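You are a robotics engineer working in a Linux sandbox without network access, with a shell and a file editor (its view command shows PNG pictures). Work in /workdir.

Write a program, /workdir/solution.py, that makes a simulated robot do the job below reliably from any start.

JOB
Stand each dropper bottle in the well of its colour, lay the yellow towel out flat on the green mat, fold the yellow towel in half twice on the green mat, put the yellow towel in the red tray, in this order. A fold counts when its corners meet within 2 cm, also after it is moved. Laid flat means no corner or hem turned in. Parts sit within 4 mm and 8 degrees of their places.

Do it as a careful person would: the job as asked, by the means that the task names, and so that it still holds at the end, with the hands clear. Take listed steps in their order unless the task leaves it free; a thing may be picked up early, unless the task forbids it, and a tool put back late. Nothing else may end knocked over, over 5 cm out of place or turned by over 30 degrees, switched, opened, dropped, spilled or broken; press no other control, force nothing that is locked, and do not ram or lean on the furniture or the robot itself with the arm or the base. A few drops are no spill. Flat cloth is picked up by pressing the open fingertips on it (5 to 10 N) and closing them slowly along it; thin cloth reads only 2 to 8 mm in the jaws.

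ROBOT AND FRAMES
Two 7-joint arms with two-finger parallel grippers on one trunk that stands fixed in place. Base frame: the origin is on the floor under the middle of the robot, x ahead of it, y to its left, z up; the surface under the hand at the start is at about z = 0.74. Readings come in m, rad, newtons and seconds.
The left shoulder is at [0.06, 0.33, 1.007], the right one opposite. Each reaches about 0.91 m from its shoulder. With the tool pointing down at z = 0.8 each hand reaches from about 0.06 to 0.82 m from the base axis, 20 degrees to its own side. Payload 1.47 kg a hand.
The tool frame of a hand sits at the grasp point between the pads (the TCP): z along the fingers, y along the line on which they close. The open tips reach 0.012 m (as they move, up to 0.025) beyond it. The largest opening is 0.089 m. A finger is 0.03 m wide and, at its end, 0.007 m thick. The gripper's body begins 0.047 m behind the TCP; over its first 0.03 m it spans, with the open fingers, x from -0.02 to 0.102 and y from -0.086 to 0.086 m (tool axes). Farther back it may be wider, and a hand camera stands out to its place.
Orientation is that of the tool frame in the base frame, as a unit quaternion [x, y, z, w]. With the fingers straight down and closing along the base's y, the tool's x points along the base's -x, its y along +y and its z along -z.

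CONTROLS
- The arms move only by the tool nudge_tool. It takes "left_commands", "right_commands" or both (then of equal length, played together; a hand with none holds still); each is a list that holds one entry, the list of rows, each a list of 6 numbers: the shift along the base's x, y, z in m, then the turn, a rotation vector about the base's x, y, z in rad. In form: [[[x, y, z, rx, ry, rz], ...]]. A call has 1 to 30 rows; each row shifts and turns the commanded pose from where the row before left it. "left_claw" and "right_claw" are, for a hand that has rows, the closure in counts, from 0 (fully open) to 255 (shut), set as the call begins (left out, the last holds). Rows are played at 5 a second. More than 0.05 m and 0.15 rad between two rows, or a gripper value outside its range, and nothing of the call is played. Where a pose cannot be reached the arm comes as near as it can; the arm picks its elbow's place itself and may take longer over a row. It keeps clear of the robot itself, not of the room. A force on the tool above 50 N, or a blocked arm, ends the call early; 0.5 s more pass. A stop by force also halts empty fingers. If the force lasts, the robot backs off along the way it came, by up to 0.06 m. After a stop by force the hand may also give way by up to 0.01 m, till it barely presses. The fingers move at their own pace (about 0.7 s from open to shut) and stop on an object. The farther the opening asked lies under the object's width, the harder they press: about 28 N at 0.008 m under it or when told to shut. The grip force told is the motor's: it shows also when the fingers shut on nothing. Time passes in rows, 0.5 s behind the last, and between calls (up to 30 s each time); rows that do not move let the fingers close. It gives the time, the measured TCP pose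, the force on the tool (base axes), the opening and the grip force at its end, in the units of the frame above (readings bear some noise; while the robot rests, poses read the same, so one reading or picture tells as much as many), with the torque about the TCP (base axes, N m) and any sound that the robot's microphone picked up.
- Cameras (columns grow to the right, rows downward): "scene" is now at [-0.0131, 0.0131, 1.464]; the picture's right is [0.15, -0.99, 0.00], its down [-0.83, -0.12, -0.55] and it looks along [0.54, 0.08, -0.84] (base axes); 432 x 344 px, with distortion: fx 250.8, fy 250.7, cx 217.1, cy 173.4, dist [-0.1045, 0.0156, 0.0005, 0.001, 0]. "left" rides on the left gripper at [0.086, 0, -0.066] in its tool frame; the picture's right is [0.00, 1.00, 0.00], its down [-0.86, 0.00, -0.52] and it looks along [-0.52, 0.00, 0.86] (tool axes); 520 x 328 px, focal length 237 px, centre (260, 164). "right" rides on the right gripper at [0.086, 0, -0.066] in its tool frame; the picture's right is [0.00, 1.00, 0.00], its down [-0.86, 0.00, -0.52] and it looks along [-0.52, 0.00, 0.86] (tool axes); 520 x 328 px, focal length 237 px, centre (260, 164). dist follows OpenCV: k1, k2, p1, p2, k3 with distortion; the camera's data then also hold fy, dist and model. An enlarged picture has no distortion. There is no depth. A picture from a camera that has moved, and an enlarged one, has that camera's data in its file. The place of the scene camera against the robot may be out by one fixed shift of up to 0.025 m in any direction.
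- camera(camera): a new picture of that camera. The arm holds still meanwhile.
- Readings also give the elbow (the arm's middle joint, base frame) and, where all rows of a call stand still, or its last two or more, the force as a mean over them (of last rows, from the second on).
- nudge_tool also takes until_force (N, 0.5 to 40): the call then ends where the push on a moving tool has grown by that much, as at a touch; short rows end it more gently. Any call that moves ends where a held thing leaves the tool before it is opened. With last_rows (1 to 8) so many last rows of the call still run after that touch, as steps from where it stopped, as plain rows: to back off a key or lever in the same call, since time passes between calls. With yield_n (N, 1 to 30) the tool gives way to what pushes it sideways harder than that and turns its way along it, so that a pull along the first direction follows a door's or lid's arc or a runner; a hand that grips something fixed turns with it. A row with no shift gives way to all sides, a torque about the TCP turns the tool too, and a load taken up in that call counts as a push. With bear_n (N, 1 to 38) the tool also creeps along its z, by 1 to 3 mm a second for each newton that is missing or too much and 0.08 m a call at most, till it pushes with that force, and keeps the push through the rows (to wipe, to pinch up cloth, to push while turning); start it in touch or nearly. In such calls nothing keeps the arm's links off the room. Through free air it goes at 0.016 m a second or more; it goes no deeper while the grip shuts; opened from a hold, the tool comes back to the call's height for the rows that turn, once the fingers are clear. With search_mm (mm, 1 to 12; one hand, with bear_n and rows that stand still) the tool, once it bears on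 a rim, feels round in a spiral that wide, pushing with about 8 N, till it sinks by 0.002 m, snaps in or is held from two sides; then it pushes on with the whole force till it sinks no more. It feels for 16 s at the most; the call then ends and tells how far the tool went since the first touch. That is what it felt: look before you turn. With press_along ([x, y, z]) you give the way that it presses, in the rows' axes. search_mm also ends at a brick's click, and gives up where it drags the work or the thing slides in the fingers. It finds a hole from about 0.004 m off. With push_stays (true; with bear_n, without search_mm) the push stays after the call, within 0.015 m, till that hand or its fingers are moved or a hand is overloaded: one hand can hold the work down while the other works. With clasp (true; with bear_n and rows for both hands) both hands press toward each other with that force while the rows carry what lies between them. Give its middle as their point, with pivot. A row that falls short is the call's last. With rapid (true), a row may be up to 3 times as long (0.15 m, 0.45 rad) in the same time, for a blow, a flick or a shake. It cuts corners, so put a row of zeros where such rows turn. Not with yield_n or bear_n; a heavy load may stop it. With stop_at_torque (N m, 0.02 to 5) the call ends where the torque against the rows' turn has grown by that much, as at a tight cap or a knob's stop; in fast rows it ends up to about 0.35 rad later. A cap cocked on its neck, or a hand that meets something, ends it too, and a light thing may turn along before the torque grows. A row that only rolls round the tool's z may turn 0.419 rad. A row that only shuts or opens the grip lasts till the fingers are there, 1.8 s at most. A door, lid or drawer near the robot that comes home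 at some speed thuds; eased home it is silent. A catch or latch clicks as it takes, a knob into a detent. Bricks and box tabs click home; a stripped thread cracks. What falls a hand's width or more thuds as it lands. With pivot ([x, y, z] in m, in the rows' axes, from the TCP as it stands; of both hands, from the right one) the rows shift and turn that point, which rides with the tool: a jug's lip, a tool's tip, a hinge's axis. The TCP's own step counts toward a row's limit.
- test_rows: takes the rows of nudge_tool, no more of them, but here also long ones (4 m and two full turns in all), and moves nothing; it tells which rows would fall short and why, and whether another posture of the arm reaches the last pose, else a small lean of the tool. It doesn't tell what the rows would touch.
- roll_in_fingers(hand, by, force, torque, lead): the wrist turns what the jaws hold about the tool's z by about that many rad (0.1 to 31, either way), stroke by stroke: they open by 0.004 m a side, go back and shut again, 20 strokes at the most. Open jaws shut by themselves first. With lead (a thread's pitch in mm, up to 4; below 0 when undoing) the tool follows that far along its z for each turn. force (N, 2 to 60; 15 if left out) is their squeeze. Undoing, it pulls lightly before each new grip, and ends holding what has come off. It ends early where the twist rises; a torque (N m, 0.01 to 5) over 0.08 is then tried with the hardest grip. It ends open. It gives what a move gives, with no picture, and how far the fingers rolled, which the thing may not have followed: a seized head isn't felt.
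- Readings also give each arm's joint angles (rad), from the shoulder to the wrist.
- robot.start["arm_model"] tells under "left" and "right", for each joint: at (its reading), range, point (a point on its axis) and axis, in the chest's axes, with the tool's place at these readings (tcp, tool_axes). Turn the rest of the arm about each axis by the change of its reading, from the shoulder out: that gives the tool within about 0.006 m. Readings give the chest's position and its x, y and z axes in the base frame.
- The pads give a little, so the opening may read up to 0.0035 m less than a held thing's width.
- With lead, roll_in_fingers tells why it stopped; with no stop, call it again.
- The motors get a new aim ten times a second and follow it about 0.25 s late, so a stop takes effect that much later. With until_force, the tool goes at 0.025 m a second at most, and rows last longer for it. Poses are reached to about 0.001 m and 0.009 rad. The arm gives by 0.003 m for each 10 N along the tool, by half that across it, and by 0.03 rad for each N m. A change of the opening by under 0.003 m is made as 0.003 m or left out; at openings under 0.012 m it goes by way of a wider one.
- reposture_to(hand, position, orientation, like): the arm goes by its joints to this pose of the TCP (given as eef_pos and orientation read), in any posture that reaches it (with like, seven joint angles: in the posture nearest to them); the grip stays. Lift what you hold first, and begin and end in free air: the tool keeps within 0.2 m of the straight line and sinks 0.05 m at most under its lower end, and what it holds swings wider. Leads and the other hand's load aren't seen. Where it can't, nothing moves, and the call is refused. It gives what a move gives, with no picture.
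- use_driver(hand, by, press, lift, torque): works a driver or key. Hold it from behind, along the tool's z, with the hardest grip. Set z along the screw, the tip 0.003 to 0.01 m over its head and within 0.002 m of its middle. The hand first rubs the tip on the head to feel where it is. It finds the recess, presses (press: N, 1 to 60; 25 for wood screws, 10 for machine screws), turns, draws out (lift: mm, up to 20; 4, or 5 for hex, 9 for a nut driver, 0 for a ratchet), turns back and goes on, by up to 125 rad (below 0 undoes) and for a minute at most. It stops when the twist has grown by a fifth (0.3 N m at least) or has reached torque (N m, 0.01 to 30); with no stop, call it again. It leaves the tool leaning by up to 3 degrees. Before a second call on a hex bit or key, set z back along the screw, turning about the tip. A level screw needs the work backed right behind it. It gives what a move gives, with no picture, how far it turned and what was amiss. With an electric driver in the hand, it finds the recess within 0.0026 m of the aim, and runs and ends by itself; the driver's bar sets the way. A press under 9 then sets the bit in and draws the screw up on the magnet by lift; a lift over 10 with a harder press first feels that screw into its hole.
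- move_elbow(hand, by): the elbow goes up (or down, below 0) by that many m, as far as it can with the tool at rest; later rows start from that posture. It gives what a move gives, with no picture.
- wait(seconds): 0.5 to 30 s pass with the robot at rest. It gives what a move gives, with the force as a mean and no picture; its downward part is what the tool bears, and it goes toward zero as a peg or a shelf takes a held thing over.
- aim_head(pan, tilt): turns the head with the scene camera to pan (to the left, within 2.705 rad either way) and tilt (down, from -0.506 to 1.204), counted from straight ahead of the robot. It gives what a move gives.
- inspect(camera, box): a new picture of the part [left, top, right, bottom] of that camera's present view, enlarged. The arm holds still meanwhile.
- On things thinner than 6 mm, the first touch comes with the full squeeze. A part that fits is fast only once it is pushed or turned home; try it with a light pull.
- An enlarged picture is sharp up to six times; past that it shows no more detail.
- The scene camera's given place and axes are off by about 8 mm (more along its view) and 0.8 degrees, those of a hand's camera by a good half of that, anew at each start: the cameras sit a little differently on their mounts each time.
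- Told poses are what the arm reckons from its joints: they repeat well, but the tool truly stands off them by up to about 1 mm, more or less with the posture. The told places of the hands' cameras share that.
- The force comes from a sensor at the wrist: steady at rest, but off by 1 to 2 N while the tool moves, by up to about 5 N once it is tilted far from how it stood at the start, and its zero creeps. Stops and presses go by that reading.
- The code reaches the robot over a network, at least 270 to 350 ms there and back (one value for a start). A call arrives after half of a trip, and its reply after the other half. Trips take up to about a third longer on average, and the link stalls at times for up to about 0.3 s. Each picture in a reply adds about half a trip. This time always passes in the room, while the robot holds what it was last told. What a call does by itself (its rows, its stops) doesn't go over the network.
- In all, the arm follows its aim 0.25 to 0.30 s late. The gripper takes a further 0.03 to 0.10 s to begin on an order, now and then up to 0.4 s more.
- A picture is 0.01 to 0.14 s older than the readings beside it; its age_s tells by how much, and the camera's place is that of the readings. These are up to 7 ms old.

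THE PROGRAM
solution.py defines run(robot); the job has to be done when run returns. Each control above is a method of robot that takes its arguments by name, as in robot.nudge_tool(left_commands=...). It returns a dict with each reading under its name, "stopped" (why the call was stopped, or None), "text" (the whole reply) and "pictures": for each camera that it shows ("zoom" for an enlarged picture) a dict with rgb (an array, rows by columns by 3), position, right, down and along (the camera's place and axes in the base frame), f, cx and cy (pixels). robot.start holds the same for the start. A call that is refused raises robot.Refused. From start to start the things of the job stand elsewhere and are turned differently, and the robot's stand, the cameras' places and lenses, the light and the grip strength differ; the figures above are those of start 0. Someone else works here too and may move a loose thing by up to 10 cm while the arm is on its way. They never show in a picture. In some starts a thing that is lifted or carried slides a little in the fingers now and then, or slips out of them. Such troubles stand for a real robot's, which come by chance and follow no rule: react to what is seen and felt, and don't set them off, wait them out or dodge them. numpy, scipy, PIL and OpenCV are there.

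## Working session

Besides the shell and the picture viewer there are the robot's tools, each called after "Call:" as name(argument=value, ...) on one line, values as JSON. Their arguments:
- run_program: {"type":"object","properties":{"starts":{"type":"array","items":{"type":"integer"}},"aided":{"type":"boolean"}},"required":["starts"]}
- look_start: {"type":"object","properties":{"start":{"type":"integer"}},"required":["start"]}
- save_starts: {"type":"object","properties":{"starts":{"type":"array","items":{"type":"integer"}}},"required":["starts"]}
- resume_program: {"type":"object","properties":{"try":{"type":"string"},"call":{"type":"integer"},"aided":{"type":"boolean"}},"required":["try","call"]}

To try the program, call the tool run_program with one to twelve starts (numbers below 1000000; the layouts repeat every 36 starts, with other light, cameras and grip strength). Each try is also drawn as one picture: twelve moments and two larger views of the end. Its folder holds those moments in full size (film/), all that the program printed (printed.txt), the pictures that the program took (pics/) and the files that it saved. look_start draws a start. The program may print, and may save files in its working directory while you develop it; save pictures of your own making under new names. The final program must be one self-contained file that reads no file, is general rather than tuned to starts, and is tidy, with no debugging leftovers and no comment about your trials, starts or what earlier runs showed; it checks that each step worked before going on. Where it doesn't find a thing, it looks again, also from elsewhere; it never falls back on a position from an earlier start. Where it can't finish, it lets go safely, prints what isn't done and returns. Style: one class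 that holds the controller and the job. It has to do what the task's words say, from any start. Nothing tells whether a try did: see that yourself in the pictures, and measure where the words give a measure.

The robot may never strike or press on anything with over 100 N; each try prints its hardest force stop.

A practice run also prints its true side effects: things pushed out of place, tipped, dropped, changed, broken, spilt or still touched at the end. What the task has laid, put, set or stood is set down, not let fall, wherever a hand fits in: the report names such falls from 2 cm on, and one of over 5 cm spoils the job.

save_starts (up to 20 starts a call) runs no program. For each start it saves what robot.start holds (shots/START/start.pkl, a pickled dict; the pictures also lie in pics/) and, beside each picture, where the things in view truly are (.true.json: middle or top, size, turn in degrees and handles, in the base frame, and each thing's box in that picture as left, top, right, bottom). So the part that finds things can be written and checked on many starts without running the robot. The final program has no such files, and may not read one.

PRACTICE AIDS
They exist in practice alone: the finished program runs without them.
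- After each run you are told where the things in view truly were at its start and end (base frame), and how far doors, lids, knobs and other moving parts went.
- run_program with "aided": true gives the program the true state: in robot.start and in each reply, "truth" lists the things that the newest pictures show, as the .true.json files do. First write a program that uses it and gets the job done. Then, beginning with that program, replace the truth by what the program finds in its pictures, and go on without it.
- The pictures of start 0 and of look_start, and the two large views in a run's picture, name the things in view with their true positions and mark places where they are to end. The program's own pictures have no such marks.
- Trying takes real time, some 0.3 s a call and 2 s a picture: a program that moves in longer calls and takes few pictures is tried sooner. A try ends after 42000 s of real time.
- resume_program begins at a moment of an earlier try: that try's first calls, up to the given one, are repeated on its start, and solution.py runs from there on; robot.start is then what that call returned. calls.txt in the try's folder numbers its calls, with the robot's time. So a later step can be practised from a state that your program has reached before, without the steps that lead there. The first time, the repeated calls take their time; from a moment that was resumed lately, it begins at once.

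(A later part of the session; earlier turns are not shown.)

```bash
cd /workdir; ls; wc -l src/*
```

```text
dev
m0.png
m1.png
pics
runs
shots
solution.py
src
start0
v.png
   556 src/bottles.py
   367 src/core.py
   202 src/fold.py
   104 src/head.py
   123 src/survey.py
    43 src/tail.py
   425 src/towel.py
    89 src/vision.py
  1909 total
```

```bash
cd /workdir; cat src/head.py src/core.py
```

```text
"""Racks the dropper bottles, then spreads the towel, folds it twice and puts it in the tray."""
from itertools import combinations, product

import cv2
import numpy as np
from scipy import ndimage
from scipy.optimize import least_squares, minimize
from scipy.spatial.distance import cdist
from scipy.spatial.transform import Rotation

STEPS = ('standing the bottles in their wells', 'laying the towel flat', 'the first fold', 'the second fold',
         'putting the towel in the tray')
HANDS = ('left', 'right')
SIDE = {'left': 1.0, 'right': -1.0}
UP = np.array([0.0, 0.0, 1.0])
DOWN = [0.0, 0.0, -1.0]
RED, GREEN, BLUE = range(3)
POSE_SCALE = np.array([1, 1, 1, 0.3, 0.3, 0.3])  # weighs turns against shifts
JAW_SPAN = 0.089
UPRIGHT_REACH = 0.715                        # from the shoulder, of a tool that points straight down at the table
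CAMERA_AT = np.array([0.086, 0.0, -0.066])  # in the tool frame
SIGHT = 0.32                                # tool tilt at which its camera has a clear view straight down
# Balls that enclose a hand: x, y, z in the tool frame, and radius.
HAND_BALLS = np.array([
    [0, 0, -0.02, 0.022], [0, 0.035, -0.06, 0.022], [0, -0.035, -0.06, 0.022],
    [0, 0.025, -0.1, 0.036], [0, -0.025, -0.1, 0.036], [0, 0, -0.15, 0.045],
    [-0.05, 0, -0.11, 0.028], [0.086, 0, -0.068, 0.022], [0.06, 0, -0.1, 0.015]])
# The middles of the wells' rings, from the middle of the stand's foot, lowest row first.
WELLS = np.array([(x, y, z) for x, z, count in ((-0.046, 0.0238, 3), (0.0, 0.0397, 4), (0.046, 0.0556, 4))
                  for y in 0.042 * (np.arange(count) - (count - 1) / 2)])
RING_RADIUS = 0.0189
WELL_DEPTH = 0.016
STAND_HALF = np.array([0.069, 0.085])
STAND_HEIGHT = 0.12                          # with its bottles
STAND_BALLS = np.array([(x + along, y, height, 0.008) for x, z in np.unique(WELLS[:, ::2], axis=0)
                        for along in np.linspace(-0.015, 0.015, 4) for y in np.linspace(-0.077, 0.077, 18)
                        for height in np.arange(z - 0.008, 0, -0.011)])
# Offsets at which a bottle feels for its well, one after the other.
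PROBES = np.array([(0, 0)] + [(radius * np.cos(angle), radius * np.sin(angle)) for radius in (0.0022, 0.004)
                              for angle in np.radians([0, 180, 60, -60, 120, -120])])
# Spots on a bottle: height, radius, and angle round its axis from the seen side.
# Those of its outline, and of its skin clear of the label, come as foot, both flanks and top.
BOTTLE_OUTLINE = np.array([
    [(0.0, 0.0125, angle) for angle in np.linspace(-1.1, 1.1, 6)],
    *([(height, 0.0125, side) for height in (0.002, 0.007, 0.012, 0.038, 0.042, 0.046)] for side in (-1.57, 1.57)),
    [(height, radius, side * angle) for side in (-1, 1)
     for height, radius, angle in ((0.046, 0.0125, 2.0), (0.063, 0.0086, 1.7), (0.064, 0.0086, 2.3))]])
BOTTLE_SKIN = np.array([
    [(0.008, 0.0125, angle) for angle in np.linspace(-0.7, 0.7, 4)],
    *([(0.041, 0.0125, 0.7 * side), (0.041, 0.0125, 0.2 * side), (0.048, 0.0105, 0.9 * side),
       (0.058, 0.0086, 0.45 * side)] for side in (-1, 1)),
    [(0.057, 0.0086, 0), (0.063, 0.008, 0), (0.065, 0.005, -1.3), (0.065, 0.005, 1.3)]])
BOTTLE_FLANKS = np.array([(height, 0.0125, side) for height in np.linspace(0.012, 0.046, 8) for side in (-1.57, 1.57)])
BOTTLE_TOP = np.array([(height, radius, angle) for height, radius, count in ((0.064, 0.0086, 24), (0.077, 0.003, 10))
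                       for angle in np.arange(count) * 2 * np.pi / count])
BOTTLE_PROFILE = np.array([*BOTTLE_OUTLINE[:3].reshape(-1, 3), *(
    (height, radius, side) for side in (-1.57, 1.57) for height, radius
    in ((0.05, 0.01), (0.054, 0.0086), (0.058, 0.0086), (0.062, 0.0086), (0.069, 0.0035), (0.072, 0.0032), (0.075, 0.003)))])
BOTTLE_BALLS = ((0.01, 0.013), (0.024, 0.013), (0.038, 0.013), (0.057, 0.009), (0.072, 0.004))  # height, radius
BOTTLE_HEIGHT = 0.077
BOTTLE_RADIUS = 0.0125
CAP_FOOT = 0.054                             # height on a bottle at which the finger tips grip its cap
CAP_OPENING = 0.032
TOWEL_SIDE = 0.3
CORNER_ANGLES = np.radians([135, 45, -45, -135])  # near left, far left, far right, near right
PINCH = 0.05                                 # opening for a pinch of cloth
PINCH_INSET = 0.039                          # of a pinch's middle from the hem
CREASE_PINCH = 0.043
TWO_LAYERS = 0.0034                          # the jaws read more than this on a ridge of doubled cloth
TRAY_SIDE = 0.216
TRAY_HEIGHT = 0.028


class Job:
    """The controller of the two arms, and the job done with it."""

    def __init__(self, robot):
        self.robot = robot
        self.state = robot.start
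        self.model = {hand: self.read_model(hand) for hand in HANDS}
        self.mount = {hand: np.eye(4) for hand in HANDS}
        self.lens = {hand: self.read_lens(hand) for hand in HANDS}
        self.table_z = 0.74
        self.mat_z = 0.742
        self.wall_y = self.model['left']['point'][0, 1] + 0.16  # taken as near until it is seen
        self.front_x = 0.0
        self.boxes = {}                                          # to keep clear of: centre, yaw, half sides, height
        self.clutter = 0.12                                      # height of what else may stand on the table
        self.wood = None
        self.mat = self.mat_size = self.mat_yaw = None
        self.stand = self.stand_yaw = self.well_colours = None
        self.feet = {}                                           # of the standing bottles, by their wells
        self.fallen = {}                                         # foot and axis of the lying ones
        self.refuted = []                                        # places that proved empty
        self.bias = np.zeros(2)                                  # where wells are felt to be, from where they are seen
        self.racked = set()
        self.held = None                                         # the held bottle's foot, in the tool frame
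        self.tray = self.tray_yaw = None
        self.used = []                                           # places at which the towel has just been held
        self.trailing = 0                                        # the way along x in which it has just been laid
        self.touches = 0                                         # how often it has been touched up since
        self.swatches = []                                       # its pattern at each corner
        self.done = 0                                            # steps of the job
        self.spine = None                                        # the side on which its last crease lies

    # ------------------------------------------------------------------ poses

    @staticmethod
    def frame(place, yaw=0.0, tilt=0.0):
        """Tool pointing down, its camera side towards yaw, its fingers tilted that way."""
        pose = np.eye(4)
        pose[:3, :3] = Rotation.from_euler('ZYX', [yaw, -tilt, np.pi]).as_matrix()
        pose[:3, 3] = place
        return pose

    @staticmethod
    def moved(pose, shift=(0, 0, 0), turn=(0, 0, 0), to=None):
        """The pose shifted (or put at a place) and turned about the base's axes."""
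        new = pose.copy()
        new[:3, :3] = Rotation.from_rotvec(turn).as_matrix() @ pose[:3, :3]
        new[:3, 3] = (pose[:3, 3] if to is None else np.asarray(to)) + shift
        return new

    @staticmethod
    def step(a, b):
        """Shift and rotation vector from pose(s) a to pose(s) b."""
        turn = Rotation.from_matrix(b[..., :3, :3] @ np.swapaxes(a[..., :3, :3], -1, -2))
        return np.concatenate([b[..., :3, 3] - a[..., :3, 3], turn.as_rotvec()], -1)

    @staticmethod
    def unit(vector):
        return vector / (np.linalg.norm(vector, axis=-1, keepdims=True) + 1e-12)

    @staticmethod
    def heading(vector):
        return np.arctan2(vector[1], vector[0])

    @staticmethod
    def towards(angle):
        return np.array([np.cos(angle), np.sin(angle)])

    @staticmethod
    def wrapped(angle):
        return (angle + np.pi) % (2 * np.pi) - np.pi

    def beyond(self, points, centre, yaw, half):
        """How far points lie outside a level rectangle, along each of its two axes."""
        axes = np.array([self.towards(yaw), self.towards(yaw + np.pi / 2)])
        return np.abs((points[..., :2] - centre[:2]) @ axes.T) - half

    @staticmethod
    def tip_reach(opening):
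        """How far the finger tips stand beyond the TCP."""
        return 0.025 - 0.013 * (opening / JAW_SPAN) ** 3

    def pose(self, hand):
        pose = np.eye(4)
        pose[:3, :3] = Rotation.from_quat(self.state[hand + '_orientation']).as_matrix()
        pose[:3, 3] = self.state[hand + '_eef_pos']
        return pose

    def joints(self, hand):
        return np.array(self.state[hand + '_joint angles'])

    def width(self, hand):
        return self.state[hand + '_width']

    def force(self, hand):
        return np.array(self.state[hand + '_ft_force'])

    # ------------------------------------------------------------- kinematics

    def read_model(self, hand):
        start = self.robot.start
        model = {key: np.array(value, float) for key, value in start['arm_model'][hand].items()}
        model['point'] += start['chest position']
        model['tcp'] += start['chest position']
        model['axis'] = self.unit(model['axis'])
        model['tool_axes'] = Rotation.from_matrix(model['tool_axes'].T).as_matrix()
        return model

    def forward(self, hand, q):
        """Joint points, joint axes and tool poses for a stack of postures."""
        model = self.model[hand]
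        turn, shift = np.tile(np.eye(3), (len(q), 1, 1)), np.zeros((len(q), 3))
        points, axes = np.zeros((2, len(q), 7, 3))
        for j in range(7):
            points[:, j] = turn @ model['point'][j] + shift
            axes[:, j] = turn @ model['axis'][j]
            spin = Rotation.from_rotvec(axes[:, j] * (q[:, [j]] - model['at'][j])).as_matrix()
            turn = spin @ turn
            shift = np.einsum('nij,nj->ni', spin, shift - points[:, j]) + points[:, j]
        tool = np.tile(np.eye(4), (len(q), 1, 1))
        tool[:, :3, :3] = turn @ model['tool_axes']
        tool[:, :3, 3] = turn @ model['tcp'] + shift
        return points, axes, tool

    @staticmethod
    def slopes(points, axes, tool):
        """How the tool's pose changes with each joint."""
        return np.concatenate([np.cross(axes, tool[:, None, :3, 3] - points), axes], 2) * POSE_SCALE

    def agility(self, hand, q):
        """How far postures are from those in which the tool cannot move every way."""
        slope = self.slopes(*self.forward(hand, q.reshape(-1, 7)))
        return np.sqrt(np.abs(np.linalg.eigvalsh(slope.transpose(0, 2, 1) @ slope)[:, 0])).reshape(q.shape[:-1])

    def inverse(self, hand, q, poses, swivel=None, rounds=3):
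        """Postures near q for the poses, and the misses. Swivel swings the elbow inwards."""
        low, high = self.model[hand]['range'].T
        for _ in range(rounds):
            points, axes, tool = self.forward(hand, q)
            error = self.step(tool, poses) * POSE_SCALE
            miss = np.linalg.norm(error, axis=1)
            slope = self.slopes(points, axes, tool)
            if swivel is not None:
                line = self.unit(points[:, 4] - points[:, 0])
                inward = self.unit(np.cross(line, UP)) * SIDE[hand]
                upward = np.cross(inward, line) * SIDE[hand]
                a, b = (((points[:, 3] - points[:, 0]) * v).sum(1, keepdims=True) for v in (inward, upward))
                across = (inward * b - upward * a) / (a * a + b * b)
                swing = (np.cross(axes, points[:, [3]] - points) * across[:, None]).sum(2, keepdims=True)
                swing[:, 3:] = 0
                slope = np.concatenate([slope, 0.1 * swing], 2)
                error = np.c_[error, 0.1 * (swivel - np.arctan2(a, b)[:, 0])]
            normal = slope.transpose(0, 2, 1) @ slope + 1e-4 * np.eye(error.shape[1])
            change = (slope @ np.linalg.solve(normal, error[..., None]))[..., 0]
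            change *= np.minimum(1, 0.4 / (np.abs(change).max(1, keepdims=True) + 1e-9))
            q = np.clip(q + change, low, high)
        return q, miss

    def follow(self, hand, q, paths, parts=6):
        """The postures an arm runs through along straight paths, and its worst miss."""
        trail, worst = [q], np.zeros(len(q))
        for k in range(paths.shape[1] - 1):
            step = self.step(paths[:, k], paths[:, k + 1])
            for share in np.arange(1, parts + 1) / parts:
                poses = paths[:, k].copy()
                poses[:, :3, 3] += share * step[:, :3]
                poses[:, :3, :3] = Rotation.from_rotvec(share * step[:, 3:]).as_matrix() @ poses[:, :3, :3]
                q, miss = self.inverse(hand, q, poses, rounds=4)
                worst = np.maximum(worst, miss)
                trail.append(q)
        return np.stack(trail, 1), worst

    def balls(self, hand, q):
        """Balls (x, y, z, radius) around an arm: base to forearm, wrist, then hand."""
        points, axes, tool = self.forward(hand, q.reshape(-1, 7))
        shoulder, elbow, wrist, flange = (points[:, j] for j in (0, 3, 4, 6))
        hub, bulge, back, cheek = (SIDE[hand] * axes[:, j] for j in (1, 3, 4, 5))
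        arm = [(shoulder - 0.2 * UP, 0.065), (shoulder - 0.1 * UP, 0.065), (shoulder, 0.065),
               (shoulder + 0.055 * hub, 0.06), ((shoulder + elbow) / 2, 0.06), (elbow, 0.06),
               (elbow + 0.08 * bulge, 0.062), (wrist + 0.27 * back + 0.055 * bulge, 0.062),
               (wrist + 0.17 * back, 0.055), (wrist + 0.08 * back + 0.04 * cheek, 0.045),
               (wrist + 0.055 * cheek, 0.05), (wrist, 0.05), (flange - 0.11 * tool[:, :3, 2], 0.045),
               (flange - 0.04 * tool[:, :3, 2], 0.045)]
        arm += [(tool[:, :3, :3] @ ball[:3] + tool[:, :3, 3], ball[3]) for ball in HAND_BALLS]
        balls = np.stack([np.c_[centre, np.full(len(centre), radius)] for centre, radius in arm], 1)
        return balls.reshape(q.shape[:-1] + balls.shape[1:])

    @staticmethod
    def gap(a, b):
        """The least distance between two sets of balls."""
        a, b = a[..., :, None, :], b[..., None, :, :]
        return (np.linalg.norm(a[..., :3] - b[..., :3], axis=-1) - a[..., 3] - b[..., 3]).min((-1, -2))

    def arm_room(self, left, right):
        """The least room between the two arms; elbows and forearms need more than hands."""
        return min(self.gap(left, right).min(), self.gap(left[..., 4:10, :], right[..., 4:10, :]).min() / 2 - 0.003)

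    @staticmethod
    def squeeze(room, least, easy):
        """A cost that is zero with easy room, one with the least, and prohibitive below."""
        return np.clip((easy - room) / (easy - least), 0, None) ** 2 + 100 * (room < least)

    def strain(self, hand, q, balls):
        """The cost of postures for being near joint limits, the room or the robot itself."""
        low, high = self.model[hand]['range'].T
        centres, radii = balls[..., :3], balls[..., 3]
        cost = self.squeeze(np.minimum(q - low, high - q).min(-1), 0.15, 0.75)
        cost += self.squeeze(q[..., 3], 0.6, 0.9)
        cost += self.squeeze(self.gap(balls[..., :5, :], balls[..., 9:, :]), 0.005, 0.04)
        mast = np.linalg.norm(centres[..., :2] - [-0.04, 0], axis=-1) - radii - 0.05
        cost += self.squeeze(mast.min(-1), 0.0, 0.03)
        cost += self.squeeze((centres[..., 4:, 2] - radii[..., 4:]).min(-1) - self.table_z, 0.003, 0.01)
        cost += self.squeeze(self.wall_y - (centres[..., 1] + radii).max(-1), 0.004, 0.035)
        cost += self.squeeze(self.elbow_room(balls), 0.012, 0.08)
        for *rectangle, height in self.boxes.values():
            outside = np.concatenate([self.beyond(centres, *rectangle), centres[..., 2:] - self.table_z - height], -1)
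            cost += self.squeeze((np.linalg.norm(np.maximum(outside, 0), axis=-1) - radii).min(-1), 0.002, 0.015)
        return cost

    def elbow_room(self, balls):
        """How far an elbow stays from the wall; it swings unforeseeably once over the shoulder."""
        limit = min(self.wall_y, self.model['left']['point'][0, 1] + 0.17)
        return limit - (balls[..., 5:9, 1] + balls[..., 5:9, 3]).max(-1)

    def in_reach(self, hand, pose):
        """The pose, its tool tipped away from the shoulder as far as the reach demands."""
        shoulder = self.model[hand]['point'][0]
        axis = self.unit(np.cross(pose[:3, 3] - shoulder, UP))
        for angle in np.arange(0, 1.4, 0.05):
            tipped = self.moved(pose, turn=axis * angle)
            along = tipped[:3, 2]
            span = tipped[:3, 3] - 0.247 * along - shoulder
            if np.hypot(span @ along, np.linalg.norm(np.cross(span, along)) - 0.076) < 0.615:
                break
        return tipped

    # --------------------------------------------------------------- planning

    def rate(self, hand, paths, costs):
        """Rates each path from several postures; the first of each is the one rows lead to."""
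        paths, now = np.array(paths), self.joints(hand)
        count = len(paths)
        lead = np.stack([np.tile(self.pose(hand), (count, 1, 1)), paths[:, 0]], 1)
        by_rows, miss = self.follow(hand, np.tile(now, (count, 1)), lead, parts=10)
        entries, misses = [by_rows], [miss]
        swivels = (-0.3, 0.0, 0.35, 0.7, 1.05) if hand == 'left' else (-0.4, 0.0, 0.5)
        for swivel, bend in product(swivels, (-1, 1)):
            seed = np.array([1.4 * bend * np.sign(swivel), 0.6 * bend, -1.4 * bend * np.sign(swivel), 1.9, 0, 1.3, 0])
            q, miss = self.inverse(hand, np.tile(seed, (count, 1)), paths[:, 0], swivel, rounds=18)
            entries.append(now + np.linspace(0, 1, 11)[:, None] * (q - now)[:, None])
            misses.append(miss)
        entry, miss = np.concatenate(entries), np.concatenate(misses)
        index = np.tile(np.arange(count), len(entries))
        by_joints = np.arange(len(index)) >= count
        keep = miss < 0.002
        entry, index, by_joints = entry[keep], index[keep], by_joints[keep]
        if not len(index):
            return []
        trail, miss = self.follow(hand, entry[:, -1], paths[index])
        balls, entry_balls = self.balls(hand, trail), self.balls(hand, entry)
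        on_entry = self.strain(hand, entry, entry_balls)
        heights = entry_balls[:, :, -len(HAND_BALLS), 2] - self.table_z - 0.045
        ends = heights[:, [0, -1]].min(1)
        sags = heights.min(1) < np.clip(self.clutter + 0.015, ends - 0.045, ends - 0.01)
        stiff = np.minimum(self.agility(hand, trail).min(1), self.agility(hand, entry[:, 1:]).min(1) + by_joints)
        cost = (np.asarray(costs)[index] + self.strain(hand, trail, balls).max(1) + 100 * (miss > 0.002)
                + 0.3 * np.maximum(on_entry.max(1) - on_entry[:, 0], 0) + 30 * sags + 2 * self.squeeze(stiff, 0.018, 0.045)
                + 0.15 * by_joints + 0.02 * np.abs(entry[:, -1] - now).sum(1))
        return [dict(index=index[k], path=paths[index[k]], posture=entry[k, -1], by_joints=by_joints[k],
                     cost=cost[k], balls=balls[k], entry=entry_balls[k]) for k in np.argsort(cost)[:60]]

    def plan(self, choices):
        """Picks for each hand one of its (paths, costs), clear of the other arm; None if none is."""
        rated = {hand: [option for option in self.rate(hand, *choices[hand]) if option['cost'] < 25]
                 for hand in choices}
        now = {hand: self.balls(hand, self.joints(hand)[None]) for hand in HANDS}
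        tightest = min(0.004, self.arm_room(*now.values()) - 0.003)
        best, least = None, 25.0
        for options in product(*rated.values()):
            plan = dict(zip(rated, options))
            cost = sum(option['cost'] for option in options)
            if cost >= least:
                continue
            left, right = (plan.get(hand) or dict(entry=now[hand], balls=now[hand]) for hand in HANDS)
            cost += self.squeeze(self.arm_room(left['balls'], right['balls']), 0.004, 0.04)
            if cost >= least:
                continue
            left_first = min(self.arm_room(left['entry'], right['entry'][:1]), self.arm_room(left['entry'][-1:], right['entry']))
            right_first = min(self.arm_room(left['entry'][:1], right['entry']), self.arm_room(left['entry'], right['entry'][-1:]))
            cost += 0.3 * self.squeeze(max(left_first, right_first), tightest, 0.04)
            if cost < least:
                order = HANDS if left_first > right_first else HANDS[::-1]
                best, least = {hand: plan[hand] for hand in order if hand in plan}, cost
        return best

    def enter(self, plan, opening=None):
        """Brings the hands to the first poses of a plan, in the planned postures."""
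        for hand, option in plan.items():
            first = option['path'][0]
            if option['by_joints']:
                self.reposture(hand, first, option['posture'])
            if not self.move({hand: [first]}, opening=opening):
                return False
        return True

    def travel(self, hand, poses, costs=None, opening=None):
        """Takes a free hand to the easiest of the poses."""
        plan = self.plan({hand: ([[pose] for pose in poses], costs or [0.0] * len(poses))})
        return plan is not None and self.enter(plan, opening)

    # ----------------------------------------------------------------- motion

    def call(self, control, **arguments):
        reply = getattr(self.robot, control)(**arguments)
        if 'left_eef_pos' in reply:
            self.state = reply
        return reply

    def reposture(self, hand, pose, posture):
        try:
            self.call('reposture_to', hand=hand, position=pose[:3, 3].tolist(), like=posture.tolist(),
                      orientation=Rotation.from_matrix(pose[:3, :3]).as_quat().tolist())
        except self.robot.Refused:
            return False
        return not self.state['stopped']

    def play(self, rows, opening=None, **options):
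        """Plays rows for one or both hands; False if a call was cut short."""
        for first in range(0, len(next(iter(rows.values()))), 30):
            arguments = dict(options)
            for hand in rows:
                arguments[hand + '_commands'] = [np.asarray(rows[hand][first:first + 30], float).tolist()]
                if opening is not None:
                    arguments[hand + '_claw'] = int(np.clip(round(255 * (1 - opening / JAW_SPAN)), 0, 255))
            reply = self.call('nudge_tool', **arguments)
            if reply['stopped'] or 'out of reach' in reply['text']:
                return False
        return True

    def shun_wall(self, path):
        """Swings the left elbow inwards first where a path would take it close to the wall."""
        pose, posture, steps = self.pose('left'), self.joints('left')[None], []
        while len(steps) < 14:
            trail, _ = self.follow('left', posture, np.array([[pose, *path]]))
            if self.elbow_room(self.balls('left', trail)).min() > (0.025 if steps else 0.005):
                for posture in steps if pose[2, 3] < self.table_z + 0.22 else steps[-1:]:
                    self.reposture('left', pose, posture)
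                return
            posture = self.inverse('left', self.inverse('left', posture, pose[None], 1.2, rounds=1)[0], pose[None])[0]
            steps.append(posture[0])

    def move(self, paths, speed=0.24, settle=0, **options):
        """Moves the hands together in straight lines through their poses."""
        if ('left' in paths and not self.holds_bottle()
                and max(self.pose('left')[2, 3], paths['left'][-1][2, 3]) > self.table_z + 0.1):
            self.shun_wall(paths['left'])
        steps = {hand: self.step(np.array([self.pose(hand), *path[:-1]]), np.array(path))
                 for hand, path in paths.items()}
        stack = np.array(list(steps.values()))
        counts = np.maximum(np.linalg.norm(stack[..., :3], axis=-1) / (0.2 * speed),
                            np.linalg.norm(stack[..., 3:], axis=-1) / 0.14).max(0)
        counts = np.maximum(np.ceil(counts), 1).astype(int)
        rows = {hand: np.r_[np.repeat(step / counts[:, None], counts, 0), np.zeros((settle, 6))]
                for hand, step in steps.items()}
        return self.play(rows, **options)

    def leave(self, paths, speed=0.1):
        """Moves hands away from what they have let go of, also where its leaving ends a call."""
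        for k in range(len(next(iter(paths.values())))):
            leg = {hand: path[k:k + 1] for hand, path in paths.items()}
            if not self.move(leg, speed) and 'left the tool' in self.state['text']:
                self.move(leg, speed)

    def shift(self, hands, by, **options):
        return self.move({hand: [self.moved(self.pose(hand), by)] for hand in hands}, **options)

    def stay(self, hands, rows=1, **options):
        return self.play({hand: np.zeros((rows, 6)) for hand in hands}, **options)

    def park(self, hand):
        """Lifts a free hand and takes it to its own side, out of the other's way."""
        self.rise([hand])
        place = np.array([0.33, 0.3 if hand == 'left' else -0.4, 1.08])
        if np.linalg.norm(self.pose(hand)[:3, 3] - place) > 0.02:
            self.travel(hand, [self.frame(place, yaw) for yaw in (0.0, -0.6, 0.6)], [0.0, 0.1, 0.1])

    def rise(self, hands, height=0.2):
        low = [hand for hand in hands if self.pose(hand)[2, 3] < self.table_z + height - 0.01]
        if low:
            tops = {hand: self.moved(self.pose(hand), to=[*self.pose(hand)[:2, 3], self.table_z + height])
                    for hand in low}
            self.move({hand: [self.in_reach(hand, top)] for hand, top in tops.items()})

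    def unfold_arms(self):
        """Swings the left elbow away from the wall, then turns both hands' cameras outwards."""
        self.shun_wall([self.moved(self.pose('left'), [0, 0.02, 0])])
        self.park('right')
        self.park('left')
```

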